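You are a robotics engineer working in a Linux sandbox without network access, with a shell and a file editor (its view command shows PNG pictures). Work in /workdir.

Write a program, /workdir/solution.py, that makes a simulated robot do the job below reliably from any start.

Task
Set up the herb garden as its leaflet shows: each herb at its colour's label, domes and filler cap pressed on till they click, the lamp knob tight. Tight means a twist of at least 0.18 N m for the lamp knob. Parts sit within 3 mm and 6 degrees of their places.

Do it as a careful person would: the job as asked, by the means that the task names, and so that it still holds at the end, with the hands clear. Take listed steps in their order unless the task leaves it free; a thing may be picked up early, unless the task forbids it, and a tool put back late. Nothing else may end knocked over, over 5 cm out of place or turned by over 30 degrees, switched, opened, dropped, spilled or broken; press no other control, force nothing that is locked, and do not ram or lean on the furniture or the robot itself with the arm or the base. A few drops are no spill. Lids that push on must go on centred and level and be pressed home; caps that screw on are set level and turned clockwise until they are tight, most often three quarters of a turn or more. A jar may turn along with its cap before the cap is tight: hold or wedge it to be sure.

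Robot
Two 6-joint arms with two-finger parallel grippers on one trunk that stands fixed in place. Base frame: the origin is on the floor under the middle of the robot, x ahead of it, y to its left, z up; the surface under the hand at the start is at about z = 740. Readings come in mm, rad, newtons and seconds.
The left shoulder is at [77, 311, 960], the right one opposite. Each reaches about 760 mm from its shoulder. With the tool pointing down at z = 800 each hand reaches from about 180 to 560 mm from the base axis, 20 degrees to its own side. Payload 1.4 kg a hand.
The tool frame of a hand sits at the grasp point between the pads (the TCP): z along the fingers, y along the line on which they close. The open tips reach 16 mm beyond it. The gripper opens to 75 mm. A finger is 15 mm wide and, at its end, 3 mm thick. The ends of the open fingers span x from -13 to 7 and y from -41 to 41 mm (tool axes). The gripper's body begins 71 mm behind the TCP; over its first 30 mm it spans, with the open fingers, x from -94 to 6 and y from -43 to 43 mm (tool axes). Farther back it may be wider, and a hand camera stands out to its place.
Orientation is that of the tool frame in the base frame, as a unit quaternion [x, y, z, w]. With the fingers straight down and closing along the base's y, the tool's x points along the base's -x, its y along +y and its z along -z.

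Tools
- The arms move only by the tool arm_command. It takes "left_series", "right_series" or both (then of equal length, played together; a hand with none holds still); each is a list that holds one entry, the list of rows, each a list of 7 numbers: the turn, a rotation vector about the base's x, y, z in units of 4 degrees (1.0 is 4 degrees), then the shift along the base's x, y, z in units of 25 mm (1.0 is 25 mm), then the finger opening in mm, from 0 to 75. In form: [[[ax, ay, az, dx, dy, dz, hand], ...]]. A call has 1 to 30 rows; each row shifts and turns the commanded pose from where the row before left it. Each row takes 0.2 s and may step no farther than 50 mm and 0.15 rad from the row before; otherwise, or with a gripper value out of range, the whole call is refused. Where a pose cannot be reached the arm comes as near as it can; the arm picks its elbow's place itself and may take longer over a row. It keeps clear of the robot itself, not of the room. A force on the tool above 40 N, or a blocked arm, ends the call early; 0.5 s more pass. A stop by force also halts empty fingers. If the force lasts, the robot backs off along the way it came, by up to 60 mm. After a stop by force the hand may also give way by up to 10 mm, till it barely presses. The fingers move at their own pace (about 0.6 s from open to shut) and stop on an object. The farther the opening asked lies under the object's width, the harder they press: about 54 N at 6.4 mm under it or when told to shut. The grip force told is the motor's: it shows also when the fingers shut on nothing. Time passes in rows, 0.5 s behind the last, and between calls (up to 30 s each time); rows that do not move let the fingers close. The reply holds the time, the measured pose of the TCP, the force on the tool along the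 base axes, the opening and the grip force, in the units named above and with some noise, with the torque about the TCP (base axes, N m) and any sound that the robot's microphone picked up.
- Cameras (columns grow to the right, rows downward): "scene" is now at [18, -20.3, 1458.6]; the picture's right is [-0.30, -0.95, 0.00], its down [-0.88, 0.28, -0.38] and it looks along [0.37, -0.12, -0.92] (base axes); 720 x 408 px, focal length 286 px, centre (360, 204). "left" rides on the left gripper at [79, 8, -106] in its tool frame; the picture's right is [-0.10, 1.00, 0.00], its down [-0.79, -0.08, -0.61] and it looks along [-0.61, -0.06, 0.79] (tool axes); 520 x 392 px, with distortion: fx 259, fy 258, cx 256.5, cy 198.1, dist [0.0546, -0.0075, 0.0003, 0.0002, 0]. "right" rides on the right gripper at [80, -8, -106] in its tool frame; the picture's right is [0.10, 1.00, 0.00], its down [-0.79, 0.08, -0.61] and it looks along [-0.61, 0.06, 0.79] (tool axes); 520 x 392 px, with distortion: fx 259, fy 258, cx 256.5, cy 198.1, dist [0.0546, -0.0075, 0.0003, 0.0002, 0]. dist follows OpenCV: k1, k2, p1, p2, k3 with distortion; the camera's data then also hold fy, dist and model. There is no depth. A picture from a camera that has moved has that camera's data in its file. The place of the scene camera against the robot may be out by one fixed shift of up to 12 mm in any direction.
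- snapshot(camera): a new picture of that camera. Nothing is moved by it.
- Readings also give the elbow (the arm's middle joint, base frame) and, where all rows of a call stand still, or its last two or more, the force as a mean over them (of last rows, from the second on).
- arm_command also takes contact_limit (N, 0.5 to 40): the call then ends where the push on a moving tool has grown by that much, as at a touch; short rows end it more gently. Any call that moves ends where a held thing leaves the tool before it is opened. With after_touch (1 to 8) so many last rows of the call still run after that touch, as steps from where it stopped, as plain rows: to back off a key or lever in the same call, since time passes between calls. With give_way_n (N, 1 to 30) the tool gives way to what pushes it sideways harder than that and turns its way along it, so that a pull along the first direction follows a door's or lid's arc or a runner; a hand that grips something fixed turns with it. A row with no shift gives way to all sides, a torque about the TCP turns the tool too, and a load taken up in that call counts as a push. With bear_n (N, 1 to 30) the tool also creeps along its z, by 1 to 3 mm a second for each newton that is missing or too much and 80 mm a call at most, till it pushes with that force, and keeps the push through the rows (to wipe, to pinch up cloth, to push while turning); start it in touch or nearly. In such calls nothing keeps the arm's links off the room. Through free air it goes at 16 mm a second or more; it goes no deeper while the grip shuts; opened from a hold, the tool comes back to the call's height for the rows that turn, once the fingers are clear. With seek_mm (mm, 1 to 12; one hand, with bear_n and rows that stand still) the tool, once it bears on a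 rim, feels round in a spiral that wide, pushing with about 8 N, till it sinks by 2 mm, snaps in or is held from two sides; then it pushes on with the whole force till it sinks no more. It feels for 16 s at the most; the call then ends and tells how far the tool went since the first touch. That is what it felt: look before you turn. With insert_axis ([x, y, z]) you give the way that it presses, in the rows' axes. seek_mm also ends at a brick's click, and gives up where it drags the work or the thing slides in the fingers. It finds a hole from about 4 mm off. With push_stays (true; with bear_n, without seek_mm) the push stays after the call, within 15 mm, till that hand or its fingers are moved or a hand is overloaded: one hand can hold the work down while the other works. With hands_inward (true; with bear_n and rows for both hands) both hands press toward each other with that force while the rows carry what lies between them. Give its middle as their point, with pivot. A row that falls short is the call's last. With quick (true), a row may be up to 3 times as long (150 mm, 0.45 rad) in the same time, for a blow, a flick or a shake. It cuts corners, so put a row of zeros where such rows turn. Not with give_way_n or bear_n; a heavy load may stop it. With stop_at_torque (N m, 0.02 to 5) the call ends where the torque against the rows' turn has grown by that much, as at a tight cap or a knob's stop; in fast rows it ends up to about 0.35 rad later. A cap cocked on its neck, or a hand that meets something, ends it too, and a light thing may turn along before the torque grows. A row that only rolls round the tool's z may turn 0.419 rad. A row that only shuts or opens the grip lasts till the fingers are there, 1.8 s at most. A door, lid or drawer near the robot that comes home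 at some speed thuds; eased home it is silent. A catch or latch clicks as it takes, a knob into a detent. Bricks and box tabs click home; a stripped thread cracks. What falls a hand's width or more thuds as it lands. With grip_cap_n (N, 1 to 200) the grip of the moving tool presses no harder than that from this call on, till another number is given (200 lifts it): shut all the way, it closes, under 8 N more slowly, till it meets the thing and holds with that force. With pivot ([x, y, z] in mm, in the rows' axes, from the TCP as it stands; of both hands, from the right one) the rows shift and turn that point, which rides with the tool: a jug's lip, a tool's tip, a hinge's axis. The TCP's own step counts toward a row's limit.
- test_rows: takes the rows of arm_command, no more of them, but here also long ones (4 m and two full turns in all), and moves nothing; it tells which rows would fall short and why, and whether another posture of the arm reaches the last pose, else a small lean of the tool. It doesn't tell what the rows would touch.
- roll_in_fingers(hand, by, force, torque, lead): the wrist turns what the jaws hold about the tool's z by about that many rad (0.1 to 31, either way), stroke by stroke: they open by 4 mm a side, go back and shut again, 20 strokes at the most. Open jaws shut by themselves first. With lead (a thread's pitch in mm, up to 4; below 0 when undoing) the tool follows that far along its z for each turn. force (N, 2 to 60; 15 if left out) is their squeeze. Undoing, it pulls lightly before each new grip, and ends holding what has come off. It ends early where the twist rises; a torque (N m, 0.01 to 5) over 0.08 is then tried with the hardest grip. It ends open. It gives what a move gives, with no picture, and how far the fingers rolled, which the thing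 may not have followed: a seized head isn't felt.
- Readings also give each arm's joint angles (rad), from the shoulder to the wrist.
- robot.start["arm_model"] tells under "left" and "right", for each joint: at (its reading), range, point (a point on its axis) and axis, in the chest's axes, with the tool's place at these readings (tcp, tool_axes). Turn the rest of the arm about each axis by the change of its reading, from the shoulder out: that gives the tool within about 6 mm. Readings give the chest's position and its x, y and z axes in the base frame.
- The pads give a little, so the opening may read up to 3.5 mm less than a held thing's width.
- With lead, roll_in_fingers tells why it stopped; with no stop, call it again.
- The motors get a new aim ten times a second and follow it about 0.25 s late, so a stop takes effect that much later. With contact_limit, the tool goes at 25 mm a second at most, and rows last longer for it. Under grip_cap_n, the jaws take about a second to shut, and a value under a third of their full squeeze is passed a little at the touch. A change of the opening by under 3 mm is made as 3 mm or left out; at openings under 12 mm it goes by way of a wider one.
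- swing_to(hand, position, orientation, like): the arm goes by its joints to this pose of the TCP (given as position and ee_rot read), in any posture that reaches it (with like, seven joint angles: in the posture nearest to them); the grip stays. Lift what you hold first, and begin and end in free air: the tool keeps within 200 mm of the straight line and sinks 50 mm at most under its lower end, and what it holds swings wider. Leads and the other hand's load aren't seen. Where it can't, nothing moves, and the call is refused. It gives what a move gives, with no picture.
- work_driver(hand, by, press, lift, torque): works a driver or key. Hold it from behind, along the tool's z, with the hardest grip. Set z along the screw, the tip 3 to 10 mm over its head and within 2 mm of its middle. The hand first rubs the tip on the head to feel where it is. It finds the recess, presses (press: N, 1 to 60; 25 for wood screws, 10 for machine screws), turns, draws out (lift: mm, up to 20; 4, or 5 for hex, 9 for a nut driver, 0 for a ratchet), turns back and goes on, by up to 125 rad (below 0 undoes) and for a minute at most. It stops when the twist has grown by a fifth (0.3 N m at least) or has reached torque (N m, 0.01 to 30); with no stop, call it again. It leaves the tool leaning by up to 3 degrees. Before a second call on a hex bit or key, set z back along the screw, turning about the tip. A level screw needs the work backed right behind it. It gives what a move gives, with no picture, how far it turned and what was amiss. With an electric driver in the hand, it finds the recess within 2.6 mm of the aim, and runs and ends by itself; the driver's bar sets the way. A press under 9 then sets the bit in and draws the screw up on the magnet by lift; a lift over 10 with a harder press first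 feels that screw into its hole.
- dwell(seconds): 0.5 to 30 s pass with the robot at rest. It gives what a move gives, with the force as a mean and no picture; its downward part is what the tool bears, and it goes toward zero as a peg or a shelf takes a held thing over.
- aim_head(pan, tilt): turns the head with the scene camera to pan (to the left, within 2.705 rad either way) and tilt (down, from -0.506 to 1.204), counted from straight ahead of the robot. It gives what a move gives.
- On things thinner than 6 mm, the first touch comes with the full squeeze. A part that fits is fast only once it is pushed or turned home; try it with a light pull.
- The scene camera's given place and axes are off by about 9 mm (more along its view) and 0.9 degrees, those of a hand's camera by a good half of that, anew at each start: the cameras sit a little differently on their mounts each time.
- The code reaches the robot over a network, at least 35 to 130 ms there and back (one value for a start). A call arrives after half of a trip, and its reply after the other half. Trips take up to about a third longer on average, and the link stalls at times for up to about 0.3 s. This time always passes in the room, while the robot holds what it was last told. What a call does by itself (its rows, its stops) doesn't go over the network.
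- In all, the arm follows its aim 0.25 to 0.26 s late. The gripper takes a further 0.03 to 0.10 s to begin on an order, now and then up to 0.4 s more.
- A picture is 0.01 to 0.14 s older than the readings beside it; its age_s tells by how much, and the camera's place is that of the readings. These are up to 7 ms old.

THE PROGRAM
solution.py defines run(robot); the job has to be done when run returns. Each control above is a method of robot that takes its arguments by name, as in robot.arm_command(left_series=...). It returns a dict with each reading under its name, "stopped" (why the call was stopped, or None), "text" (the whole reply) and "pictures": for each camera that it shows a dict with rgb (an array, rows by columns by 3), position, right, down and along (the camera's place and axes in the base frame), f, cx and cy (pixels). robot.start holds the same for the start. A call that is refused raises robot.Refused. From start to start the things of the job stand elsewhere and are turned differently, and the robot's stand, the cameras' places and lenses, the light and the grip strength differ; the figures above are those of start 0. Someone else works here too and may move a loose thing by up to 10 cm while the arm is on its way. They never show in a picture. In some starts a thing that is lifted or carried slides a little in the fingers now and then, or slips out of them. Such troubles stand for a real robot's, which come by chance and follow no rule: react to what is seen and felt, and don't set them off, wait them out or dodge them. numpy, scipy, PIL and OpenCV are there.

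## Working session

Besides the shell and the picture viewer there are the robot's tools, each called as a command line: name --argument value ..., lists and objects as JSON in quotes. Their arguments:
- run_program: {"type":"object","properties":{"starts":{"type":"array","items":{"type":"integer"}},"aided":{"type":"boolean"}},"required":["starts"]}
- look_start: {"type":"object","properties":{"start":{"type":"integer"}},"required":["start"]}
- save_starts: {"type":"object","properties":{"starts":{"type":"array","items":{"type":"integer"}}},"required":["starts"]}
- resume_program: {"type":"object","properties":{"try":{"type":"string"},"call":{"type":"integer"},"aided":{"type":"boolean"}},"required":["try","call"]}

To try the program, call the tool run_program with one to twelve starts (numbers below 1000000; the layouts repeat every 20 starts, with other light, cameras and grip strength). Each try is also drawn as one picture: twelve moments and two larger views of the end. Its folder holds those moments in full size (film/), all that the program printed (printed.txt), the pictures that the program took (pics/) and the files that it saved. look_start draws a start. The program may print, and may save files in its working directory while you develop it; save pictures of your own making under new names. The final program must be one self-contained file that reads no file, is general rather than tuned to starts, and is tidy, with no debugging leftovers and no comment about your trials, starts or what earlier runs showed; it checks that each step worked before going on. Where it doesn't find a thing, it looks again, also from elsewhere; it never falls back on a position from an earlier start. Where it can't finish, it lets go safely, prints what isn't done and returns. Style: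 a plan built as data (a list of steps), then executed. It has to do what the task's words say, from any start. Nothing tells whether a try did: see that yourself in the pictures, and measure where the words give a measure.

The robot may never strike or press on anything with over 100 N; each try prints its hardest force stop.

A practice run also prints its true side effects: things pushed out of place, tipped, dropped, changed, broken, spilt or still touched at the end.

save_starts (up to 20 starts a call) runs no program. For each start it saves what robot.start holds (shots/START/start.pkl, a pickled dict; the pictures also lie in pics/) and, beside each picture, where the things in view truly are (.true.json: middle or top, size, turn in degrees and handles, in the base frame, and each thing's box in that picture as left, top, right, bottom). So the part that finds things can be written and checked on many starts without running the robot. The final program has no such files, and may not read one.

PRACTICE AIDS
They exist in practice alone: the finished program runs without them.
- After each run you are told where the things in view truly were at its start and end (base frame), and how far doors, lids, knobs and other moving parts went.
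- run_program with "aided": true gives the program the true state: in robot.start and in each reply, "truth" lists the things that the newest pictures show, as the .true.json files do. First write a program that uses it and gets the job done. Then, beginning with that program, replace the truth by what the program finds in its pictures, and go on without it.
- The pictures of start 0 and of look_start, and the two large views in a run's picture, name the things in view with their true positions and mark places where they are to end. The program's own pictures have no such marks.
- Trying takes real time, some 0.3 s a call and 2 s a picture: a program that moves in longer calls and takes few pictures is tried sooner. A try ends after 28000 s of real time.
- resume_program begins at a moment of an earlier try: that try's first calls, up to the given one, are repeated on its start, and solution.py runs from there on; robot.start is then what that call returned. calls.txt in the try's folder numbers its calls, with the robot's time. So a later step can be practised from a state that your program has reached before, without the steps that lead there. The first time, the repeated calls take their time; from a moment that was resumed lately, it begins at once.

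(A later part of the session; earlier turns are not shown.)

```bash
cd /workdir; cat src/c_chain.py src/d_sight.py
```

```text
from a_geom import *

# ---------------------------------------------------------------- kinematics

DOWN = np.diag([-1.0, 1.0, -1.0])


def pointing(yaw, tilt):
    """The tool turned by yaw about the vertical, its fingers leaning away from the camera by tilt."""
    return about("z", yaw) @ about("y", -tilt) @ DOWN


class Chain:
    """One arm's joints. Joint angles and poses may come in stacks."""

    def __init__(self, start, side):
        model = start["arm_model"][side]
        chest = pose(start["chest position"], Rotation.from_matrix(np.transpose(start["chest axes"])).as_matrix())
        self.real = real = np.linalg.norm(model["axis"], axis=1) > 0.5
        self.rest = np.array(model["at"])[real]
        self.low, self.high = np.array(model["range"])[real].T
        self.points = carry(chest, model["point"])[real]
        self.axes = unit(np.array(model["axis"])[real]) @ chest[:3, :3].T
        self.tool = chest @ pose(model["tcp"], Rotation.from_matrix(np.transpose(model["tool_axes"])).as_matrix())
        self.twists = np.zeros((6, 4, 4))
        self.twists[:, :3, :3] = np.cross(np.eye(3), self.axes[:, None])
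        self.bend(np.zeros(15))

    def bend(self, flaws):
        """Shifts the joints' zeros (6 numbers), the tool on the wrist (6) and the whole arm (3)."""
        self.rest, self.points = self.rest - flaws[:6], self.points + flaws[12:]
        self.tool = pose(flaws[12:]) @ self.tool @ pose(flaws[6:9], spin(flaws[9:12]))
        self.twists[:, :3, 3] = np.cross(self.points, self.axes)

    def bending(self, q):
        """How the tool shifts and turns with each flaw."""
        T, J = self.forward(q)
        return np.c_[J, np.kron(np.eye(2), T[:3, :3]), np.eye(6, 3)]

    def forward(self, q):
        """The tool's pose, and how it shifts and turns with each joint."""
        turn = (q - self.rest)[..., None, None]
        links = np.eye(4) + np.sin(turn) * self.twists + (1 - np.cos(turn)) * (self.twists @ self.twists)
        for k in range(1, 6):
            links[..., k, :, :] = links[..., k - 1, :, :] @ links[..., k, :, :]
        T = links[..., 5, :, :] @ self.tool
        axes = np.einsum("...kij,kj->...ki", links[..., :3, :3], self.axes)
        points = np.einsum("...kij,kj->...ki", links[..., :3, :3], self.points) + links[..., :3, 3]
        return T, np.concatenate([np.cross(axes, T[..., None, :3, 3] - points), axes], -1).swapaxes(-1, -2)

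    def solve(self, T, q, rounds=30):
        """Joint angles near q for the pose T, and by how many mm they miss it."""
        q = np.broadcast_to(q, T.shape[:-2] + (6,)).copy()
        scale = np.array([1, 1, 1, 200, 200, 200])
        for _ in range(rounds):
            now, J = self.forward(q)
            turn = Rotation.from_matrix(T[..., :3, :3] @ now[..., :3, :3].swapaxes(-1, -2)).as_rotvec()
            miss = np.concatenate([T[..., :3, 3] - now[..., :3, 3], turn], -1) * scale
            if np.abs(miss).max() < 0.003:
                break
            J = J * scale[:, None]
            step = np.linalg.solve(J.swapaxes(-1, -2) @ J + 60 * np.eye(6), J.swapaxes(-1, -2) @ miss[..., None])[..., 0]
            q = np.clip(q + step / np.maximum(1, np.abs(step).max(-1, keepdims=True) / 0.4), self.low, self.high)
        return q, np.linalg.norm(miss, axis=-1)
from b_kit import *

# ---------------------------------------------------------------- fitting outlines to a picture


def loose(shift, rise, lean, yaw):
    """How far a pose may be out: mm along the table and upright, degrees about a level and the upright axis."""
    return np.diag(np.r_[shift, shift, rise, np.radians([lean, lean, yaw])])


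class Outline:
    """The edges of some things that a picture should show; screens only hide them. Once the things are nearly
    placed, the colours of bare metal and of the background are taken from the picture.
    A row holds: the thing's number, a point and its edge's direction, the contrast across it, and which way is outward."""

    def __init__(self, picture, things, screens=(), placed=False):
        self.picture, self.things = picture, things
        eye, parts = picture.pose[:3, 3], []
        for k, thing in enumerate(things):
            edge, along = thing.shape.outline(carry(inverse(thing.pose), eye), picture.focal[0], 2.5)
            a, b = thing.shape.points[thing.shape.ends[edge]].transpose(1, 0, 2)
            parts.append(np.c_[np.full(len(edge), k), a + (b - a) * along[:, None], unit(b - a), np.zeros((len(edge), 5))])
        self.rows = np.vstack(parts)
        local = carry(inverse(picture.pose), self.lines()[0])
        self.rows = self.rows[picture.inside(picture.pixels(local)) & (np.abs(local[:, :2]).max(1) < 1.5 * local[:, 2] - 20)]
        if not len(self.rows):
            return
        points, pixels, normals = self.lines()
        rays = picture.rays(np.r_[pixels + 0.5 * normals, pixels - 0.5 * normals])
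        solid = [(thing.shape, thing.pose) for thing in [*things, *screens]]
        depth, colour, owner = (a.reshape((2, -1) + a.shape[1:]) for a in cast(solid, eye, rays))
        if placed:
            beyond = picture.sample(np.stack([pixels + 3.5 * normals, pixels - 3.5 * normals]))
            unknown = np.array([shape.shiny for shape, _ in solid] + [True])[owner]
            colour = np.where(unknown[..., None], beyond[..., :3], colour)
        glass = np.array([shape.clear for shape, _ in solid] + [False])[owner]
        self.rows[:, 7:10] = (colour[0] - colour[1]) * ~glass.any(0)[:, None]
        self.rows[:, 10] = 60.0 * (1 * glass[0] - glass[1]) * (owner.min(0) < 0)
        self.rows[:, 11] = (1 * (owner[1] == self.owner) - (owner[0] == self.owner)) * (0.5 + glass.any(0))
        clear = depth.min(0) > np.linalg.norm(points - eye, axis=1) - 3
        screened = np.any((owner >= len(things)) & (depth < np.linalg.norm(points - eye, axis=1) + 3), 0)
        self.rows = self.rows[clear & ~screened & (np.linalg.norm(self.rows[:, 7:11], axis=1) > 12)]

    @property
    def owner(self):
        return self.rows[:, 0].astype(int)

    def lines(self):
        """Where the samples are now: in space, in the picture, and the normals of their edges there."""
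        T = np.array([thing.pose for thing in self.things])[self.owner]
        points = np.einsum("nij,nj->ni", T[:, :3, :3], self.rows[:, 1:4]) + T[:, :3, 3]
        pixels = self.picture.project(points)
        ahead = self.picture.project(points + 0.1 * np.einsum("nij,nj->ni", T[:, :3, :3], self.rows[:, 4:7]))
        return points, pixels, unit(ahead - pixels)[:, ::-1] * [1, -1]

    def measure(self, reach):
        """Per sample: its place, how it moves across its edge with a shift in space, the edge's offset and weight."""
        points, pixels, normals = self.lines()
        slope = np.stack([np.sum((self.picture.project(points + 0.01 * e) - pixels) * normals, 1) for e in np.eye(3)], 1) / 0.01
        return (points, slope, *self.picture.edges(pixels, normals, self.rows[:, 7:11], reach))

    def agreement(self):
        """Per thing: the share of its samples that lie on an edge, and their number."""
        if not len(self.rows):
            return {thing: (0.0, 0) for thing in self.things}
        offset, weight = self.measure(2)[2:]
        strength = np.minimum(np.linalg.norm(self.rows[:, 7:11], axis=1), 80)
        hit = (np.abs(offset) < 1.1) * np.minimum(weight / np.minimum(strength / 130, 0.5), 1)
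        good, total, count = (np.bincount(self.owner, w, len(self.things)) for w in (hit * strength, strength, None))
        return {thing: (good[k] / max(total[k], 1), count[k]) for k, thing in enumerate(self.things)}

    def shift(self, reach, rolls=(0,), among=None):
        """The shift (pixels) and the roll of the picture (degrees) that lay the samples best on edges."""
        pixels, normals = self.lines()[1:] if len(self.rows) else (np.zeros((0, 2)),) * 2
        use = np.flatnonzero([among is None or self.things[k] in among for k in self.owner])
        use = use[::len(use) // 300 + 1]
        if len(use) < 12:
            return np.zeros(2), 0
        steps = np.arange(-reach, reach + 0.1, 2.0)
        grid = np.stack(np.meshgrid(steps, steps), -1).reshape(-1, 2)
        soft, across, centre, merits = self.picture.blurred(1.2), 2 * normals[use, None], self.picture.centre, []
        for roll in rolls:
            at = ((pixels[use] - centre) @ about("z", roll)[:2, :2] + centre)[:, None] + grid
            change = self.picture.sample(at + across, soft) - self.picture.sample(at - across, soft)
            merit = np.tanh(np.einsum("nkc,nc->nk", change, unit(self.rows[use, 7:11])) / 25).mean(0)
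            merits.append(merit - 0.06 * np.sum(grid ** 2, 1) / reach ** 2)
        roll, place = np.unravel_index(np.argmax(merits), np.shape(merits))
        return grid[place], rolls[roll]


def move(group, change):
    for member in group:
        member.pose = change @ member.pose


def fit(outlines, freedoms, reaches):
    """Lays the outlines on their pictures' edges. A freedom is (things and pictures that move as one, how far they may).
    Each thing may also look a little swollen or shrunk."""
    outlines = [outline for outline in outlines if len(outline.rows)]
    swell = block_diag(*[outline.rows[:, 11:] * np.eye(len(outline.things))[outline.owner] for outline in outlines])
    swell = swell[:, swell.any(0)]
    moved = np.zeros(6 * len(freedoms) + swell.shape[1])
    for reach in reaches if outlines else ():
        centres = [getattr(group[0], "middle", group[0].pose[:3, 3]) for group, _ in freedoms]
        blocks = []
        for outline in outlines:
            points, slope, offset, weight = outline.measure(reach)
            columns = [offset[:, None], weight[:, None]]
            for (group, spread), centre in zip(freedoms, centres):
                sign = np.array([thing in group for thing in outline.things], float)[outline.owner] - (outline.picture in group)
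                columns.append(sign[:, None] * np.c_[slope, np.cross(points - centre, slope)] @ spread)
            blocks.append(np.hstack(columns))
        table = np.c_[np.vstack(blocks), swell]
        offset, weight, J, step = table[:, 0], table[:, 1], table[:, 2:], np.zeros(len(moved))
        for _ in range(5):
            trust = weight / (1 + ((offset - J @ step) / (0.3 * reach)) ** 2)
            step = np.linalg.solve(J.T @ (J * trust[:, None]) + 1.5 * np.eye(len(moved)), J.T @ (trust * offset) - 1.5 * moved)
        step = step[:6 * len(freedoms)]
        moved[:len(step)] += step
        for (group, spread), centre, own in zip(freedoms, centres, step.reshape(-1, 6)):
            move(group, nudged(pose(centre), spread @ own) @ pose(-centre))


# ---------------------------------------------------------------- searching a picture

@functools.lru_cache(maxsize=None)
def template(shape, azimuth, elevation):
    """Points on a shape and just outside its outline as seen from that side (degrees), the shape's hues there,
    and what each point counts for when it shows that hue."""
    right, up, back = (about("z", azimuth + 90) @ about("x", 90 - elevation)).T
    flat = (shape.points - shape.middle) @ np.c_[right, up]
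    low, high = flat.min(0), flat.max(0)
    margin = 3 + 0.1 * (high - low).min()
    counts = np.round(np.sqrt(260 * (high - low + 2 * margin) / (high - low + 2 * margin)[::-1])).astype(int)
    u, v = np.meshgrid(*map(np.linspace, low - margin, high + margin, counts))
    board = shape.middle + u.reshape(-1, 1) * right + v.reshape(-1, 1) * up
    eye = shape.middle + 600 * back
    rays = unit(board - eye)
    depth, colour, owner = cast([(shape, np.eye(4))], eye, rays)
    on = owner == 0
    distance = np.linalg.norm(board[~on, None] - board[on], axis=2)
    rim = np.abs(distance.min(1) - margin) < 0.6 * margin
    shades = hues(np.r_[colour[on], colour[on][distance[rim].argmin(1)]])
    worth = 1.05 - kinship(hues(MAT), shades)
    worth[:on.sum()] /= worth[:on.sum()].sum()
    worth[on.sum():] /= -worth[on.sum():].sum() / 0.8
    return np.r_[(eye + rays * depth[:, None])[on], board[~on][rim]], shades, worth


def likeness(picture, shape, poses, blur):
    """How well the picture's colours show the shape at each of these poses (1 at best)."""
    view = unit(np.einsum("nji,nj->ni", poses[:, :3, :3], picture.pose[:3, 3] - poses[:, :3, 3]) - shape.middle)
    sides = np.round(np.degrees(np.c_[np.arctan2(view[:, 1], view[:, 0]) / 20, np.arcsin(view[:, 2]) / 12])).astype(int)
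    local, soft, score = inverse(picture.pose) @ poses, hues(picture.blurred(blur)), np.zeros(len(poses))
    for side in np.unique(sides, axis=0):
        use = np.flatnonzero(np.all(sides == side, 1))
        points, shades, worth = template(shape, 20 * side[0], 12 * side[1])
        pixels = picture.pixels((points @ local[use, :3, :3].swapaxes(1, 2) + local[use, None, :3, 3]).astype(np.float32))
        score[use] = np.where(picture.inside(pixels, 0), kinship(picture.sample(pixels, soft), shades), 0.3) @ worth
    return score


def search(picture, shape, folds, stance, low, high, wanted):
    """The likeliest poses of a shape that rests in `stance` somewhere between the corners low and high."""
    girth = np.ptp(carry(stance, shape.points)[:, :2], axis=0).min()
    step, turn = 2 + min(girth / 5, 12), np.radians(min(30, 1500 / shape.radius))
    eye = picture.pose[:3, 3]
    yaws = np.arange(0, 2 * np.pi / folds, turn) if folds else [0]
    grid = np.stack(np.meshgrid(np.arange(low[0], high[0], step), np.arange(low[1], high[1], step), yaws), -1).reshape(-1, 3)

    def poses(places):
        T = np.tile(np.eye(4), (len(places), 1, 1))
        yaw = places[:, 2] if folds else np.arctan2(eye[1] - places[:, 1], eye[0] - places[:, 0])
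        T[:, :2, 3], T[:, :3, :3] = places[:, :2], Rotation.from_rotvec(yaw[:, None] * UP).as_matrix()
        return T @ stance

    middles = carry(inverse(picture.pose), (poses(grid) @ np.r_[shape.middle, 1])[:, :3])
    seen = picture.inside(picture.pixels(middles)) & (np.abs(middles[:, :2]).max(1) < 1.5 * middles[:, 2] - 30)
    if not seen.any():
        return []
    grid, scale = grid[seen], picture.focal[0] / np.median(middles[seen, 2])
    best = []
    for place in grid[np.argsort(-likeness(picture, shape, poses(grid), 0.15 * step * scale))[:2000]]:
        if len(best) < 2 * wanted + 6 and all(np.hypot(*(place - other)[:2]) > 1.5 * step or abs(place[2] - other[2]) > 1.5 * turn for other in best):
            best.append(place)
    best = np.array(best)
    pattern = np.stack(np.meshgrid([0, -step, step], [0, -step, step], [0, -turn, turn] if folds else [0]), -1).reshape(-1, 3)
    for size in (0.6, 0.4, 0.25, 0.12):
        near = best[:, None] + size * pattern
        score = likeness(picture, shape, poses(near.reshape(-1, 3)), 0).reshape(len(best), -1)
        best = near[np.arange(len(best)), score.argmax(1)]
    return sorted(zip(score.max(1), poses(best)), key=lambda found: -found[0])
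```

```bash
cd /workdir; cat src/e_arm.py src/f_bench.py
```

```text
from c_chain import *

# ---------------------------------------------------------------- moving a soft arm

STIFFNESS = np.array([80.0, 80, 80, 10, 10, 10])          # N m per rad
SLACK = np.array([5.5, 11, 6, 5, 5, 5]) / 1000            # rad by which a joint trails its aim
PLAY = np.array([2, 0.9, 0, 0, 0.5, 0.4]) / 1000          # rad by which it trails its reading
FLAWS = np.diag(np.repeat([0.03, 3, 0.02, 3], [6, 3, 3, 3]))
UNSTEADY = np.diag(np.repeat([0.9, 0.004], 3))            # what steady flaws leave unexplained of the tool's pose


class Trouble(Exception):
    """A step did not go as it should."""


class Stopped(Trouble):
    """The robot ended a move early."""


class Arm:
    """Poses are true ones. They come from the joints by a chain whose flaws are learnt from the hand's camera,
    plus the error that the last picture still showed."""

    def __init__(self, robot, side):
        self.robot, self.side, self.sign = robot, side, 1 if side == "left" else -1
        self.chain, self.ideal, self.doubt = Chain(robot.start, side), Chain(robot.start, side), FLAWS ** 2
        self.q = self.ideal.rest
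        self.error, self.way, self.lead = np.zeros(6), np.zeros(6, int), np.outer([0, 1, -1], SLACK)
        self.read(robot.start)
        self.aim, self.opening = self.pose, 75
        self.mount = inverse(self.pose) @ Picture(robot.start["pictures"][side]).told
        self.held = self.grasp = None
        self.heard = ""

    def read(self, reply):
        angles = np.array(reply[self.side + "_joint angles"])[self.chain.real]
        self.q = np.clip(self.q, angles - PLAY, angles + PLAY)
        self.width, self.force = reply[self.side + "_grip_width"], np.array(reply[self.side + "_contact_force"])
        self.torque = np.array(reply[self.side + "_ft_torque"])

    @property
    def pose(self):
        return nudged(self.chain.forward(self.q)[0], self.error)

    def spread(self):
        """How far the tool's pose may be out."""
        slopes = self.chain.bending(self.q)
        return np.linalg.cholesky(slopes @ self.doubt @ slopes.T + UNSTEADY ** 2)

    def learn(self, q, true_pose):
        """Takes in where the tool was seen at these joint angles; a surprise counts for less."""
        slopes, miss = self.chain.bending(q), between(self.chain.forward(q)[0], true_pose)
        known = slopes @ self.doubt @ slopes.T
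        surprise = miss @ np.linalg.solve(known + UNSTEADY ** 2, miss)
        gain = self.doubt @ slopes.T @ np.linalg.inv(known + UNSTEADY ** 2 * (1 + surprise / 3))
        self.chain.bend(gain @ miss)
        self.doubt = self.doubt - gain @ slopes @ self.doubt + (FLAWS / 300) ** 2

    def correct(self, true_pose):
        self.learn(self.q, true_pose)
        self.error = between(self.chain.forward(self.q)[0], true_pose)

    def as_read(self, poses):
        poses = np.array(poses)
        poses[..., :3, 3] -= self.error[:3]
        poses[..., :3, :3] = spin(-self.error[3:]) @ poses[..., :3, :3]
        return poses

    def reaches(self, poses, spare=0):
        """Which of these poses are in reach, with so many mm to spare."""
        poses = self.as_read(poses)
        poses[..., :2, 3] += spare * unit(poses[..., :2, 3] - self.chain.points[0, :2])
        q, miss = self.chain.solve(poses, self.chain.rest)
        return (miss < 0.5) & np.all((q > self.chain.low + 0.005 * spare) & (q < self.chain.high - 0.005 * spare), -1)

    def leaning(self, poses):
        """The poses, leant back toward the shoulder as far as it takes to reach them."""
        leans = np.radians(np.arange(0, 36, 3))
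        axes = [np.cross(np.r_[unit(T[:2, 3] - self.chain.points[0, :2]), 0], UP) for T in poses]
        tries = np.array([[nudged(T, np.r_[0, 0, 0, lean * axis]) for lean in leans] for T, axis in zip(poses, axes)])
        least = self.reaches(tries.reshape(-1, 4, 4), 4).reshape(len(poses), -1).argmax(1)
        eased = np.max(least - np.abs(np.subtract.outer(range(len(poses)), range(len(poses)))), 1)
        return list(tries[np.arange(len(poses)), eased])

    def play(self, aims, rest=1, **options):
        """Commands these poses one after the other."""
        rows = []
        for aim in aims:
            step = between(self.aim, aim)
            n = int(max(np.linalg.norm(step[:3]) / 48, np.linalg.norm(step[3:]) / 0.145)) + 1
            rows += [[*(np.degrees(step[3:]) / 4 / n).tolist(), *(step[:3] / 25 / n).tolist(), float(self.opening)]] * n
            self.aim = aim
        rows += [[0.0] * 6 + [float(self.opening)]] * rest
        for first in range(0, len(rows), 30):
            reply = self.robot.arm_command(**{self.side + "_series": [rows[first:first + 30]]}, **options)
            self.read(reply)
            self.heard += reply["text"]
            if self.held:
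                self.held.pose = self.pose @ self.grasp
            if reply["stopped"]:
                self.aim = self.ideal.forward(self.q + self.lead[self.way, range(6)])[0]
                raise Stopped(f"the {self.side} arm stopped: {reply['stopped']}")

    def follow(self, poses, loads=None, rest=1, **options):
        """One pose a row, each joint led by its friction; loads are what the tool is to exert (N, N m)."""
        self.error = self.error * np.exp(-(apart(self.pose, poses[-1]) / 80) ** 2)
        path, miss = self.chain.solve(self.as_read(poses), self.q)
        if miss.max() > 3:
            raise Trouble(f"the {self.side} arm does not reach")
        aims, turning = [], self.q.copy()
        for k, q in enumerate(path):
            ahead = path[min(k + 1, len(path) - 1)] - turning
            moves = np.abs(ahead) > 0.0008
            self.way, turning = np.where(moves, np.sign(ahead), self.way).astype(int), np.where(moves, q, turning)
            aims.append(q + self.lead[self.way, range(6)])
            if loads is not None:
                aims[-1] += (loads[k] * np.repeat([0.001, 1], 3)) @ self.chain.forward(path[k])[1] / STIFFNESS
        self.play(self.ideal.forward(np.array(aims))[0], rest, **options)
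        return path[-1] - self.q

    def line(self, goal, pace):
        """Poses on the straight way to the goal, at most `pace` mm apart, easing in at the end."""
        start = self.pose
        step = between(start, goal)
        n = int(max(np.linalg.norm(step[:3]), 250 * np.linalg.norm(step[3:])) / pace * 1.4) + 1
        return [nudged(start, step * (1 - (1 - k / n) ** 1.4)) for k in range(1, n + 1)]

    def glide(self, poses):
        """Follows poses through free air, and learns from where the joints come to rest."""
        short = np.clip(self.follow(poses), -0.012, 0.012)
        self.lead[1:] += np.where(self.way == [[1], [-1]], 0.6, 0.3) * short
        middle, half = self.lead[1:].mean(0), np.clip((self.lead[1] - self.lead[-1]) / 2, 0.5 * SLACK, 2.2 * SLACK)
        self.lead = middle + np.outer([0, 1, -1], half)

    def settle(self, goal, within, pace=12, point=(0, 0, 0), tries=3):
        """Goes to the goal, till the given point of the tool is within so many mm of its place."""
        for _ in range(tries):
            miss = carry(self.pose, point) - carry(goal, point)
            if np.hypot(*miss[:2]) < within and abs(miss[2]) < 0.6 + within and np.linalg.norm(between(self.pose, goal)[3:]) < 0.01 + 0.01 * within:
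                break
            self.glide(self.line(goal, pace))

    def fingers(self, opening, squeeze=None):
        self.opening = opening
        self.play([], 2, **({"grip_cap_n": squeeze} if squeeze else {}))
from d_sight import *
from e_arm import *

# ---------------------------------------------------------------- what stands where

REGION = np.array([(300.0, -420), (690, 420)])
HEAD_VIEWS = [(0, 0.95), (0.35, 1.15), (-0.35, 1.15)]
HAND_VIEWS = [((350, 200, 245), 12, 0), ((380, 230, 175), 8, 75), ((470, 220, 200), 15, 30)]
PARKED = (300, 370, 275)
SLIDE = np.diag([1, 0.4, 3, *np.radians([1.0, 6.0, 1.0])])     # how a part may shift between fingers that close along y


def share_of(shares, things):
    """How well some things show together, and at how many points."""
    share, count = np.transpose([shares[thing] for thing in things])
    return share @ count / max(count.sum(), 1), count.sum()


class Bench:
    """The things on the table, kept up from pictures."""

    def __init__(self, robot):
        self.robot, self.things, self.level = robot, [], TABLE
        self.arms = [Arm(robot, side) for side in ("left", "right")]
        self.herbs = self.scene = self.extent = self.home = self.site = None

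    def named(self, name):
        return [thing for thing in self.things if thing.name == name]

    def one(self, name):
        return self.named(name)[0]

    def group(self, thing):
        """The thing and all that is built onto it."""
        return [thing] + [member for other in self.things if other.host is thing for member in self.group(other)]

    def standing(self):
        return [thing for thing in self.things if all(thing is not arm.held for arm in self.arms)]

    def snap(self, camera):
        reply = self.robot.snapshot(camera=camera)
        for arm in self.arms:
            arm.heard += reply["text"]
        return Picture(reply["pictures"][camera])

    def spot(self, arm, place, tilt=0):
        """The tool's pose at a place given for the left hand, as a height over the table."""
        return pose(np.multiply(place, (1, arm.sign, 1)) + self.level * UP, pointing(0, tilt))

    def find(self, picture, name, region, known, screens=(), wanted=1):
        """Things of this name in the picture that aren't among the known ones, the clearest first."""
        kind, rated = KIT[name], []
        looks = [kind.shape] + [MAST_IN_STAND] * (name == "mast")
        for shape in looks:
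            for score, T in search(picture, shape, kind.folds, pose(self.level * UP), *region, wanted + 1):
                thing = Thing(name, T, shape)
                if score < 0.2 or any(other.covers(thing) for other in known if other.kind.count):
                    continue
                for reaches in ((5, 3), (2, 2)):
                    outline = Outline(picture, [thing], screens)
                    fit([outline], [([thing], loose(4, 0, 0, 8 * bool(kind.folds)))], reaches)
                share, count = outline.agreement()[thing]
                rated.append((score + share * count / (count + 4), Thing(name, thing.pose)))
        found = []
        for merit, thing in sorted(rated, key=lambda pair: -pair[0]):
            if merit > 0.9 and len(found) < wanted and not any(other.covers(thing) for other in found):
                found.append(thing)
        return found

    def lacking(self):
        return [name for name, kind in KIT.items() if len(self.named(name)) < kind.count]

    def gather(self, picture, screens=()):
        """Adds the parts that are still lacking."""
        for name in self.lacking():
            found = self.find(picture, name, REGION, self.things, screens, KIT[name].count - len(self.named(name)))
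            self.things += found + [Thing(STANDS_IN[name], thing.pose) for thing in found if name in STANDS_IN]

    def register(self, picture, riders, things, reach):
        """Sets a camera, and what rides with it, right by the things that it shows."""
        shift, roll = Outline(picture, things, riders).shift(reach, np.arange(-(reach // 8), reach // 8 + 1) * 2.5)
        turn = about("z", roll) @ spin([shift[1] / 290, -shift[0] / 290, 0])
        move([picture, *riders], picture.pose @ pose(turn=turn) @ inverse(picture.pose))
        fit([Outline(picture, things, riders)], [([picture, *riders], loose(0.3, 0.3, 0.1, 0.1) * reach)], (8, 6, 4, 3)[reach < 12:])

    def calibrate(self, arm, views):
        """Finds how the camera sits on the hand, from the fingers in these (picture, opening)."""
        pictures = [picture for picture, _ in views]

        def outlines():
            return [Outline(picture, [Thing("finger", pose((0, side * width / 2, 0)), FINGERS[side]) for side in (1, -1)],
                            [Thing("hand", np.eye(4), BODY)]) for picture, width in views]

        for picture in pictures:
            picture.pose = arm.mount
        shift = outlines()[0].shift(24)[0]
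        move(pictures, pose(arm.mount[:3, :2] @ shift * -120 / pictures[0].focal[0]))
        for reaches in ((8, 6, 5, 4), (3, 2, 2)):
            fit(outlines(), [(pictures, loose(4, 4, 0.4, 0.4))], reaches)
        arm.mount = pictures[0].pose

    def measure_extent(self):
        points = np.vstack([carry(thing.pose, thing.shape.points) for thing in self.things if thing.kind.count])
        self.extent = np.array([points.min(0), points.max(0)])[:, :2]

    def add_mat(self, picture):
        """Takes the rim of the mat, on whose middle the kit lies, as a landmark if it shows."""
        mat, rated = Thing("mat", np.eye(4)), []
        for offset in itertools.product((-12, 0, 12), repeat=2):
            mat.pose = pose((*self.extent.mean(0) + offset, self.level))
            for reaches in ((6, 5), (4, 3), (2, 2)):
                outline = Outline(picture, [mat], self.things, True)
                fit([outline], [([mat], loose(5, 0, 0, 2))], reaches)
            rated.append((np.prod(outline.agreement()[mat]), mat.pose))
        merit, mat.pose = max(rated, key=lambda pair: pair[0])
        if merit > 40:
            self.things.append(mat)

    def survey(self):
        """Finds all the parts, and how the hands' cameras sit."""
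        for arm in self.arms:
            arm.glide(arm.line(self.spot(arm, PARKED), 35))
        for pan, tilt in HEAD_VIEWS:
            self.robot.aim_head(pan=pan, tilt=tilt)
            self.scene = self.snap("scene")
            if self.things:
                self.register(self.scene, [], self.things, 8)
            self.gather(self.scene)
            if not self.lacking():
                break
        if len(self.things) < 3:
            raise Trouble("the kit is not to be seen")
        self.measure_extent()
        self.add_mat(self.scene)
        views = [(None, self.scene, [], None)]
        for arm in self.arms:
            taken = []
            for place, tilt, opening in HAND_VIEWS:
                arm.opening = opening
                arm.glide(arm.line(self.spot(arm, place, tilt), 35))
                arm.fingers(opening)
                taken.append((self.snap(arm.side), arm.width, arm.pose))
            arm.glide(arm.line(self.spot(arm, PARKED), 35))
            self.calibrate(arm, [view[:2] for view in taken])
            for picture, width, read in taken:
                picture.pose, hand = read @ arm.mount, hand_parts(read, width)
                self.register(picture, hand, self.things, 32)
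                self.gather(picture, hand)
                views.append((arm, picture, hand, read))
        for reaches in ((5, 4, 3), (3, 2, 2)):
            outlines = [Outline(picture, self.things, hand, True) for _, picture, hand, _ in views]
            fit(outlines, [([picture, *hand], loose(5, 5, 2, 2)) for _, picture, hand, _ in views]
                + [([thing], loose(3, 0, 0, 3 * bool(thing.kind.folds))) for thing in self.things], reaches)
        shift = np.mean([between(picture.pose @ inverse(arm.mount), read)[:3] for arm, picture, _, read in views[1:]], 0)
        move(self.things + [picture for _, picture, _, _ in views], pose(shift))
        self.level += shift[2]
        self.measure_extent()
        if self.lacking():
            raise Trouble("not found: " + ", ".join(self.lacking()))
        self.read_labels(self.scene)
        self.home = self.one("tank").pose
        self.site = pose(self.one("deck").pose[:3, 3] + (4, 0, 0), self.home[:3, :3])

    def read_labels(self, picture):
        """Which herb belongs in which hole."""
        deck = self.one("deck")
        spots = np.array([(x + dx, y + dy, DECK_TOP) for x, y in LABELS for dx in (-2, 0, 2) for dy in range(-15, 16, 3)])
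        seen = hues(picture.sample(picture.project(carry(deck.pose, spots)))).reshape(len(LABELS), -1, 3)[..., 1:].mean(1)
        seen = unit(seen - hues(GREY)[1:])
        self.herbs = max(itertools.permutations(HERBS),
                         key=lambda order: np.sum(seen * unit(hues([HERBS[herb] for herb in order])[:, 1:] - hues(GREY)[1:])))
        deck.shape = Shape(deck_solids(self.herbs))

    def nudge(self, picture, thing, screens):
        """Tries whether a thing has only been shifted a little."""
        group, was = self.group(thing), thing.pose
        others = [other for other in self.standing() if other not in group] + screens
        middle = picture.project(thing.middle)
        shift = Outline(picture, group, others).shift(16)[0]
        move(group, pose(picture.on_level(middle + shift, thing.middle[2])[0] - thing.middle))
        for reaches in ((6, 4), (3, 2)):
            outline = Outline(picture, group, others, True)
            fit([outline], [(group, loose(3, 0, 0, 4 * bool(thing.kind.folds)))], reaches)
        if share_of(outline.agreement(), group)[0] > 0.6:
            return True
        move(group, was @ inverse(thing.pose))
        return False

    def find_again(self, picture, thing, screens, span=130):
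        """Looks for a thing that isn't where it was."""
        group = self.group(thing)
        others = [other for other in self.standing() if other not in group]
        region = np.clip(thing.pose[:2, 3] + [[-span], [span]], *REGION)
        for found in self.find(picture, thing.name, region, others, screens):
            half_turns = round((yaw_of(found.pose) - yaw_of(thing.pose)) / 180) * (thing.kind.folds == 2)
            move(group, found.pose @ pose(turn=about("z", 180 * half_turns)) @ inverse(thing.pose))
            return True
        return False

    def take_stock(self):
        """Looks from the head for loose things that are no longer where they were."""
        picture = self.snap("scene")
        picture.pose = self.scene.pose
        shares = Outline(picture, self.things, placed=True).agreement()
        for thing in self.things:
            if thing.kind.count and not thing.host and share_of(shares, self.group(thing))[0] < 0.55:
                self.find_again(picture, thing, [], 800)

    def regrip(self, picture, part, tool, screens):
        """Tries whether the held part has slid in the fingers."""
        was, before = part.pose, Outline(picture, [part], screens, True).agreement()[part][0]
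        best = (before + 0.15, was)
        for start in (0, 4, 9) if before < 0.6 and not part.shape.clear else ():
            part.pose = raised(was, -start)
            for reaches in ((7, 5, 4), (3, 2, 2)):
                outline = Outline(picture, [part], screens, True)
                fit([outline], [([part], np.kron(np.eye(2), about("z", yaw_of(tool))) @ SLIDE)], reaches)
            best = max(best, (outline.agreement()[part][0], part.pose), key=lambda pair: pair[0])
        part.pose = best[1]

    def look(self, arm, focus=None, placed=None):
        """Sets the arm, what it holds and the thing in focus right by a picture from the hand; a part just placed
        may lie any way. Tells how well each thing shows, and at how many points."""
        picture, held, things = self.snap(arm.side), [arm.held] if arm.held else [], self.standing()
        were = [thing.pose for thing in self.things]
        far = np.linalg.norm(between(arm.looked, arm.pose) * np.repeat([1, 300], 3)) > 50
        for reach in (16 if far else 6, 32):
            picture.pose, hand = arm.pose @ arm.mount, hand_parts(arm.pose, arm.width)
            self.register(picture, hand + held, things, reach)
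            shares = Outline(picture, things, hand + held, True).agreement()
            for thing in things:
                share, count = share_of(shares, self.group(thing))
                suspect = share < 0.5 and count > 8 if thing is focus else share < 0.2 and count > 30
                if suspect and thing.kind.count and not thing.host and thing is not placed:
                    if not self.nudge(picture, thing, hand + held):
                        self.find_again(picture, thing, hand + held)
            freedoms = [([picture, *hand, *held], loose(1.5, 1.5, 0.5, 0.5))]
            if focus:
                play = 0.5 * bool(focus.host)
                freedoms.append((self.group(focus), loose(1.5, play, play, 1.5 * bool(focus.kind.folds))))
            if placed:
                freedoms.append(([placed], loose(0.5, 3, 2, 2 * bool(placed.kind.folds))))
            for reaches in ((5, 4, 3), (3, 2, 2))[not placed:]:
                outline = Outline(picture, things + held, hand, True)
                fit([outline], freedoms, reaches)
            shares = outline.agreement()
            self.outline = outline
            if share_of(shares, things)[0] > 0.45:
                arm.correct(picture.pose @ inverse(arm.mount))
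                if held:
                    self.regrip(picture, arm.held, arm.pose, things + hand)
                    arm.grasp = inverse(arm.pose) @ arm.held.pose
                return shares
            for thing, was in zip(self.things, were):
                thing.pose = was
        return dict.fromkeys(self.things, (0.0, 0))
```

```bash
cd /workdir; cat src/g_way.py src/h_skills.py
```

```text
from f_bench import *

# ---------------------------------------------------------------- keeping clear

class Relief:
    """How high things stand over the bench, each widened by some margins. Round the kit other things may stand."""
    CELL, CORNER, CELLS, MARGINS = 2.0, np.array([120.0, -560]), (360, 560), np.array([0, 2, 4, 6, 10, 16])

    def __init__(self, bench, without=()):
        x, y = np.indices(self.CELLS) * self.CELL + self.CORNER[:, None, None]
        low, high = bench.extent
        aside = np.clip(2 * (np.maximum(y - high[1], low[1] - y) - 25), 0, 110)
        height = (bench.level + np.where(x > high[0] + 50, 290, aside)).astype(np.float32)
        tops = []
        for thing in bench.things:
            if thing not in without:
                upward = thing.shape.normals @ thing.pose[2, :3] > 0.2
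                tops += list(carry(thing.pose, thing.shape.points)[thing.shape.faces[upward]])
        built = np.zeros_like(height)
        for face in sorted(tops, key=lambda face: face[:, 2].max()):
            cells = np.round((face[:, :2] - self.CORNER) / self.CELL).astype(np.int32)
            cv2.fillConvexPoly(built, cells[:, ::-1].copy(), float(face[:, 2].max()))
        discs = [cv2.getStructuringElement(cv2.MORPH_ELLIPSE, (margin + 1, margin + 1)) for margin in self.MARGINS]
        self.heights = np.dstack([cv2.dilate(np.maximum(height, built), disc) for disc in discs])

    def under(self, poses, points):
        """The height of each point at each pose, and the widened heights under it."""
        poses = np.asarray(poses, np.float32)
        at = points.astype(np.float32) @ poses[:, :3, :3].swapaxes(1, 2) + poses[:, None, :3, 3]
        cells = np.clip(np.round((at[..., :2] - self.CORNER) / self.CELL).astype(int), 0, np.subtract(self.CELLS, 1))
        return at[..., 2], self.heights[cells[..., 0], cells[..., 1]]

    def room(self, poses, points):
        """How many mm the points keep clear at each pose. What lies just under the lowest of them is harmless."""
        z, heights = self.under(poses, points)
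        heights -= 8 * (heights < z.min(1)[:, None, None])
        return np.minimum(z[..., None] - heights, self.MARGINS).max(2).min(1)

    def lift(self, poses, points):
        """How much higher each pose has to be to keep well clear."""
        z, heights = self.under(poses, points)
        return np.maximum((heights[..., -1] - z).max(1) + self.MARGINS[-1], 0)


def travel(bench, arm, goal):
    """Up, over all that is in the way, and to the goal or as low over it as keeps well clear."""
    points = hand_points(max(arm.width, arm.opening))
    if arm.held:
        points = np.r_[points, carry(arm.grasp, arm.held.shape.skin(8))]
    start, relief = arm.pose, Relief(bench, [arm.held])
    step = between(start, goal)
    shares = np.linspace(0, 1, int(max(np.linalg.norm(step[:2]), 200 * np.linalg.norm(step[3:])) / 10) + 2)
    way = [nudged(start, step * share) for share in shares]
    z = np.array([T[2, 3] for T in way])
    safe = maximum_filter1d(z + relief.lift(way, points) - step[2] * shares, 5) + step[2] * shares
    safe = np.minimum(np.maximum.accumulate(safe), np.maximum.accumulate(safe[::-1])[::-1])
    corners = [start] + [raised(T, height) for T, height in zip(way, safe - z)]
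    steps = np.array([between(a, b) for a, b in zip(corners, corners[1:])])
    length = np.r_[0, np.cumsum(np.linalg.norm(steps * [1, 1, 1.5, 250, 250, 250], axis=1) + 1e-6)]
    n = int(length[-1] / (20 if arm.held else 28) * 1.25) + 2
    time = np.arange(1, n + 1) / n
    marks = np.interp(length[-1] * (time - 0.1 * np.sin(2 * np.pi * time)), length, np.arange(len(length)) - 1e-9)
    arm.glide(arm.leaning([nudged(corners[int(mark)], steps[int(mark)] * (mark - int(mark))) for mark in marks]))


def park(bench, arm):
    if np.linalg.norm(between(arm.pose, bench.spot(arm, PARKED))[:3]) > 60:
        travel(bench, arm, bench.spot(arm, PARKED))


# ---------------------------------------------------------------- choosing a grasp

TILTS, YAWS = np.arange(0, 46, 3), np.arange(-90, 91, 15)
PAD = np.array([-2.0, 0, 10])


def gripping(tips, yaw, tilt):
    """The tool in a part's frame: the pads on its upright axis, the fingertips down to that height."""
    turn = pointing(yaw, tilt)
    lowest = min((turn @ (x, 0, TIP[2]))[2] for x in FINGER[-1, 1:3])
    return pose([*-(turn @ PAD)[:2], tips - lowest], turn)


def strain(arm, relief, tools, width, lift):
    """What speaks against each of these poses: being out of reach, or close to things."""
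    tools = np.array(tools)
    cost, good = np.full(len(tools), np.inf), arm.reaches(tools, 12) & arm.reaches(raised(tools, lift), 6)
    if good.any():
        room = relief.room(tools[good], hand_points(width))
        facing = np.degrees(np.arctan2(*(tools[good, :2, 3] - arm.chain.points[0, :2]).T[::-1]))
        twist = np.abs((np.array([yaw_of(T) for T in tools[good]]) - facing / 2 + 180) % 360 - 180)
        cost[good] = np.where(room > 1, 60 / np.maximum(room, 1) + 0.04 * twist, np.inf)
    return cost


def choose_grasp(bench, thing, goal, rise):
    """The arm, the tool's pose on the thing, the thing's width there, and the goal turned as suits a round thing."""
    kind, relief, best = thing.kind, Relief(bench, [thing]), (np.inf,)
    turns = (0, 180) if kind.folds else YAWS - yaw_of(thing.pose)
    holds = [(yaw + turn, width) for yaw, width in kind.widths.items() for turn in turns]
    turned = goal if kind.folds else goal @ pose(turn=about("z", yaw_of(thing.pose) - yaw_of(goal)))
    for arm in (arm for arm in bench.arms if not arm.held):
        taking, leaving = np.zeros((2, len(holds), len(TILTS)))
        tools = np.array([[pose((kind.hold, 0, 0)) @ gripping(kind.tips, yaw, tilt) for tilt in TILTS] for yaw, _ in holds])
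        for k, (_, width) in enumerate(holds):
            taking[k] = strain(arm, relief, thing.pose @ tools[k], width + 16, 40)
            leaving[k] = strain(arm, relief, turned @ tools[k], width + 8, rise)
        cost = taking[:, None] + leaving + 0.25 * np.abs(TILTS - 8)
        if kind.folds:
            cost[~np.eye(len(holds), dtype=bool)] = np.inf
        i, j, k = np.unravel_index(cost.argmin(), cost.shape)
        if cost[i, j, k] < best[0]:
            best = (cost[i, j, k], arm, tools[i, k], holds[i][1], turned @ pose(turn=about("z", holds[j][0] - holds[i][0])))
    if best[0] == np.inf:
        raise Trouble(f"no hand can bring the {thing.name} to its place")
    return best[1:]
from g_way import *

# ---------------------------------------------------------------- handling parts

DRAG = 3.0                                                # N that it takes to slide the empty tank
PECKS = np.array([(0, 0), (1, 0), (-1, 0), (0, 1), (0, -1), (2, 0), (-2, 0), (1, 1), (-1, -1), (1, -1), (-1, 1)]) * (1.7, 1.2)
TIGHT = 0.3                                               # N m, well over what is asked: the reading is rough


def downward(forces):
    return np.outer(forces, [0, 0, -1, 0, 0, 0])


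def only(bench, arm):
    """Gets the other hand out of the way."""
    for other in bench.arms:
        if other is not arm and not other.held:
            park(bench, other)


def servo(bench, arm, goal, focus, within, point=TIP, looks=3):
    """Moves and looks by turns till that point of the tool is at its place; goal() follows what is seen."""
    for _ in range(looks):
        was = focus.pose
        arm.settle(goal(), within, point=point, tries=2)
        bench.look(arm, focus)
        if apart(was, focus.pose) > 10:
            raise Trouble(f"the {focus.name} has moved")
        miss = carry(arm.pose, point) - carry(goal(), point)
        if np.hypot(*miss[:2]) < within + 0.3 and abs(miss[2]) < 1 + within:
            break
    if np.linalg.norm(miss) > within + 7:
        raise Trouble(f"the {arm.side} hand does not get to the {focus.name}")


def take(bench, thing, goal, rise, lift=24):
    """Picks a thing up in a way that suits its goal. Gives the arm, and the goal turned as suits the arm."""
    kind = thing.kind
    for _ in range(4):
        arm, tool, width, turned = choose_grasp(bench, thing, goal, rise)
        only(bench, arm)
        arm.opening, planned = width + 16, thing.pose
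        over = kind.height - kind.tips + 10
        back = over * UP if over < 45 else about("z", yaw_of(tool)) @ (-45, 0, 10)
        travel(bench, arm, thing.pose @ pose(back) @ tool)
        if bench.look(arm, thing)[thing][0] < 0.35:
            raise Trouble(f"the {thing.name} is gone")
        if apart(planned, thing.pose) > 15:
            continue
        arm.settle(thing.pose @ pose(back) @ tool, 2.5, tries=2)
        servo(bench, arm, lambda: thing.pose @ tool, thing, 1.2)
        arm.fingers(0, kind.squeeze)
        if abs(arm.width - width) > 4.5:
            raise Trouble(f"the fingers missed the {thing.name}")
        closing = unit(arm.pose[:3, 1] * (1, 1, 0))
        thing.pose = pose(closing * (closing @ (carry(arm.pose, PAD) - carry(thing.pose, (kind.hold, 0, 0))))) @ thing.pose
        bench.look(arm, thing)
        arm.held, arm.grasp = thing, inverse(arm.pose) @ thing.pose
        arm.glide(arm.line(raised(arm.pose, lift), 6))
        return arm, turned
    raise Trouble(f"the {thing.name} keeps moving")


def let_go(arm, rise):
    """Opens the fingers a little and draws them up."""
    arm.held = None
    arm.fingers(min(arm.width + 11, 75))
    arm.glide(arm.leaning(arm.line(raised(arm.pose, rise), 8)))


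def put_down(bench, arm, place, depth=0):
    """Sets the held part on the mat, or into a stand of that depth."""
    part = arm.held
    travel(bench, arm, raised(place, depth + 12) @ inverse(arm.grasp))
    for height in (depth + 4, depth + 4, -1.5):
        bench.look(arm)
        arm.follow(arm.line(raised(place, height) @ inverse(arm.grasp), 4))
    part.pose = lying(part.pose, bench.level)
    let_go(arm, min(part.kind.height - part.kind.tips + 8, 30))
    bench.look(arm, part)


def insert(bench, arm, host, seat, depth, within, push):
    """Brings the held part into its seat on the host, which it enters from so many mm above."""
    part = arm.held

    def goal(height, aside=(0, 0)):
        return pose(about("z", yaw_of(arm.pose)) @ (*aside, height)) @ host.pose @ seat @ inverse(arm.grasp)

    def height():
        return part.pose[2, 3] - (host.pose @ seat)[2, 3]

    for _ in range(3):
        was = host.pose
        travel(bench, arm, goal(depth + 12))
        if share_of(bench.look(arm, host), bench.group(host))[0] < 0.3:
            raise Trouble(f"the {host.name} is gone")
        if apart(was, host.pose) < 15:
            break
    for aside in PECKS:
        servo(bench, arm, lambda: goal(depth + 3, aside), host, within, arm.grasp[:3, 3])
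        arm.follow(arm.line(goal(max(depth - 6, -1), aside), 3))
        bench.look(arm, host)
        if height() < depth - 3:
            break
        arm.glide(arm.line(goal(depth + 3, aside), 4))
    else:
        raise Trouble(f"the {part.name} does not go in")
    for load in (load for load in (0, 3, 6, 9, 13, 18, 24) if load <= push):
        if height() < 1.2:
            break
        way = arm.line(goal(-1.5), 5)
        arm.follow(way + way[-1:], downward([0] * len(way) + [load]))
        bench.look(arm, host)
    arm.follow([raised(arm.pose, -0.5)] * 2)


def press(bench, arm, part, force):
    """Presses on a part with the shut fingertips, harder and harder, till it clicks or the force is reached."""
    turn = arm.pose[:3, :3]
    tip = min((np.array([x, 0, TIP[2]]) for x in FINGER[-1, 1:3]), key=lambda corner: (turn @ corner)[2])

    def goal(height):
        return pose(carry(part.pose, (part.kind.height + height) * UP) - turn @ tip, turn)

    arm.settle(goal(10), 3, tries=1)
    arm.fingers(0, 10)
    servo(bench, arm, lambda: goal(6), part.host, 1.2)
    arm.follow(arm.line(goal(-1), 3), rest=0)
    load = 4
    with contextlib.suppress(Stopped):
        while load < force and "snap" not in arm.heard:
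            load += 4
            arm.follow([goal(-2)] * 2, downward([load - 2, load]))
            print("   pressed", load, arm.force, between(goal(0), arm.pose)[:3], "snap" in arm.heard)
        arm.follow([goal(-2)] * 3, downward(load * np.array([0.6, 0.3, 0])), rest=0)
    arm.follow(arm.leaning([goal(5), goal(15), goal(25)]))


def draw_tank(bench, goal):
    """Draws the empty tank over the mat by its front wall."""
    tank = bench.one("tank")
    arm, _ = take(bench, tank, goal, 30, lift=2)
    tool = inverse(arm.grasp)
    for _ in range(8):
        step = between(tank.pose, goal)
        if np.hypot(*step[:2]) < 4:
            break
        way = arm.line(raised(nudged(goal, -step * [1, 1, 0, 0, 0, 1] * max(0, 1 - 70 / np.hypot(*step[:2]))), 2) @ tool, 10)
        arm.follow(way, [np.r_[DRAG * unit(step[:2]), 0, 0, 0, 0]] * len(way))
        bench.look(arm)
    arm.follow(arm.line(lying(tank.pose, bench.level) @ inverse(arm.grasp), 4))
    tank.pose = lying(tank.pose, bench.level)
    let_go(arm, 30)
    bench.look(arm, tank)
    park(bench, arm)


def push_tank(bench, goal):
    """Pushes the tank away over the mat, with the back of an open finger flat on its front wall."""
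    tank = bench.one("tank")
    arm = min(bench.arms, key=lambda arm: abs(tank.pose[1, 3] - arm.chain.points[0, 1]))
    turn = about("y", -9) @ pointing(-90 * arm.sign, 0)
    tool = pose((-TANK[0], 0, 50) - turn @ (-8, 42.5 * arm.sign, 0), turn)
    only(bench, arm)
    arm.opening, load = 75, 2.5 * DRAG
    travel(bench, arm, tank.pose @ pose((-25, 0, 0)) @ tool)
    bench.look(arm, tank)
    servo(bench, arm, lambda: tank.pose @ pose((-6, 0, 0)) @ tool, tank, 1.5)
    for _ in range(16):
        step = between(tank.pose, goal) * [1, 1, 0, 0, 0, 1]
        left = step[:3] @ tank.pose[:3, 0]
        if left < 2.5:
            break
        aim = nudged(tank.pose, step * min(0.6 + 2 / left, 30 / left, 1))
        way = arm.line(aim @ tool, 5)
        arm.follow(way, [np.r_[load * tank.pose[:3, 0], 0, 0, 0]] * len(way))
        short = (aim @ tool - arm.pose)[:3, 3] @ tank.pose[:3, 0]
        load = np.clip(load + 0.1 * short, 0, 12)
        move(bench.group(tank), aim @ pose((-short, 0, 0)) @ inverse(tank.pose))
        if share_of(bench.look(arm, tank), bench.group(tank))[0] < 0.4:
            break
        print("   pushed", left, short, load, between(tank.pose, goal) * np.repeat([1, 57.3], 3))
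    arm.follow(arm.line(tank.pose @ pose((-30, 0, 0)) @ tool, 6))
    bench.look(arm, tank)
    park(bench, arm)
    if apart(tank.pose, goal) > 25:
        raise Trouble("the tank is not back in its place")


def screw(bench, knob):
    """Turns the knob clockwise, stroke by stroke, till two strokes in a row end at the torque."""
    lamp, yaws, tilt = knob.host, np.arange(120, -121, -6), 30

    def hold(yaw):
        axis = knob.pose @ pose(turn=about("z", -yaw_of(knob.pose)))
        return axis @ gripping(knob.kind.tips, yaw, tilt)

    arm, yaws = max(((arm, yaws[arm.reaches([hold(yaw) for yaw in yaws], 16)]) for arm in bench.arms), key=lambda pair: len(pair[1]))
    if len(yaws) < 6:
        raise Trouble("the knob is out of reach")
    only(bench, arm)
    arm.opening, stops = 42, 0
    travel(bench, arm, raised(hold(yaws[0]), 25))
    bench.look(arm, lamp)
    for stroke in range(60):
        servo(bench, arm, lambda: hold(yaws[0]), lamp, 2, PAD, 2)
        arm.fingers(0, knob.kind.squeeze)
        if abs(arm.width - knob.kind.widths[0]) > 4.5:
            raise Trouble("the fingers missed the knob")
        try:
            arm.follow([hold(yaw) for yaw in yaws[1:]], downward(np.linspace(1.5, 0, len(yaws) - 1)), stop_at_torque=TIGHT)
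            stops = 0
        except Stopped as stop:
            print(stop)
            stops += 1
        print("   stroke", stroke, yaws[0], round(yaw_of(arm.pose)), arm.force, 100 * arm.torque, arm.width, "knob", (inverse(lamp.pose) @ knob.pose)[:3, 3], "lamp", np.degrees(spin_of(lamp.pose)))
        arm.fingers(42)
        if stops or stroke % 3 == 2:
            bench.look(arm, lamp, knob)
        if stops == 2:
            return arm.glide(arm.leaning(arm.line(raised(arm.pose, 35), 8)))
        arm.glide([hold(yaw) for yaw in np.linspace(yaw_of(arm.pose), yaws[0], len(yaws) * 2 // 3)])
    raise Trouble("the knob does not get tight")


def free_place(bench, arm):
    """The nearest place where the held part can be left, and how deep it goes in there."""
    part, relief = arm.held, Relief(bench, [arm.held])
    stands = [stand for stand in bench.named(STANDS_IN.get(part.name))
              if not any(other.kind.count and other.covers(stand) for other in bench.standing())]
    low, high = bench.extent
    places = [stand.pose[:2, 3] for stand in stands] or list(np.mgrid[low[0] + 20:high[0]:12, low[1] + 20:high[1] - 10:12].reshape(2, -1).T)
    places.sort(key=lambda place: np.linalg.norm(place - part.pose[:2, 3]))
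    for place in places:
        T = pose((*place, bench.level), about("z", 180 * round(yaw_of(part.pose) / 180) if stands and part.kind.folds else yaw_of(part.pose)))
        clear = stands or relief.lift([T], part.shape.skin(8))[0] < relief.MARGINS[-1] + 1
        if clear and strain(arm, relief, [T @ inverse(arm.grasp)], arm.width + 11, 30)[0] < np.inf:
            return T, stands[0].kind.height if stands else 0
    raise Trouble(f"there is no room for the {part.name}")


def clear_hands(bench):
    """Puts down what is held, and parks the hands."""
    for arm in bench.arms:
        if arm.held and arm.width > min(arm.held.kind.widths.values()) / 2 and arm.held.name != "tank":
            put_down(bench, arm, *free_place(bench, arm))
        if arm.opening == 0:
            let_go(arm, 15)
        park(bench, arm)
```

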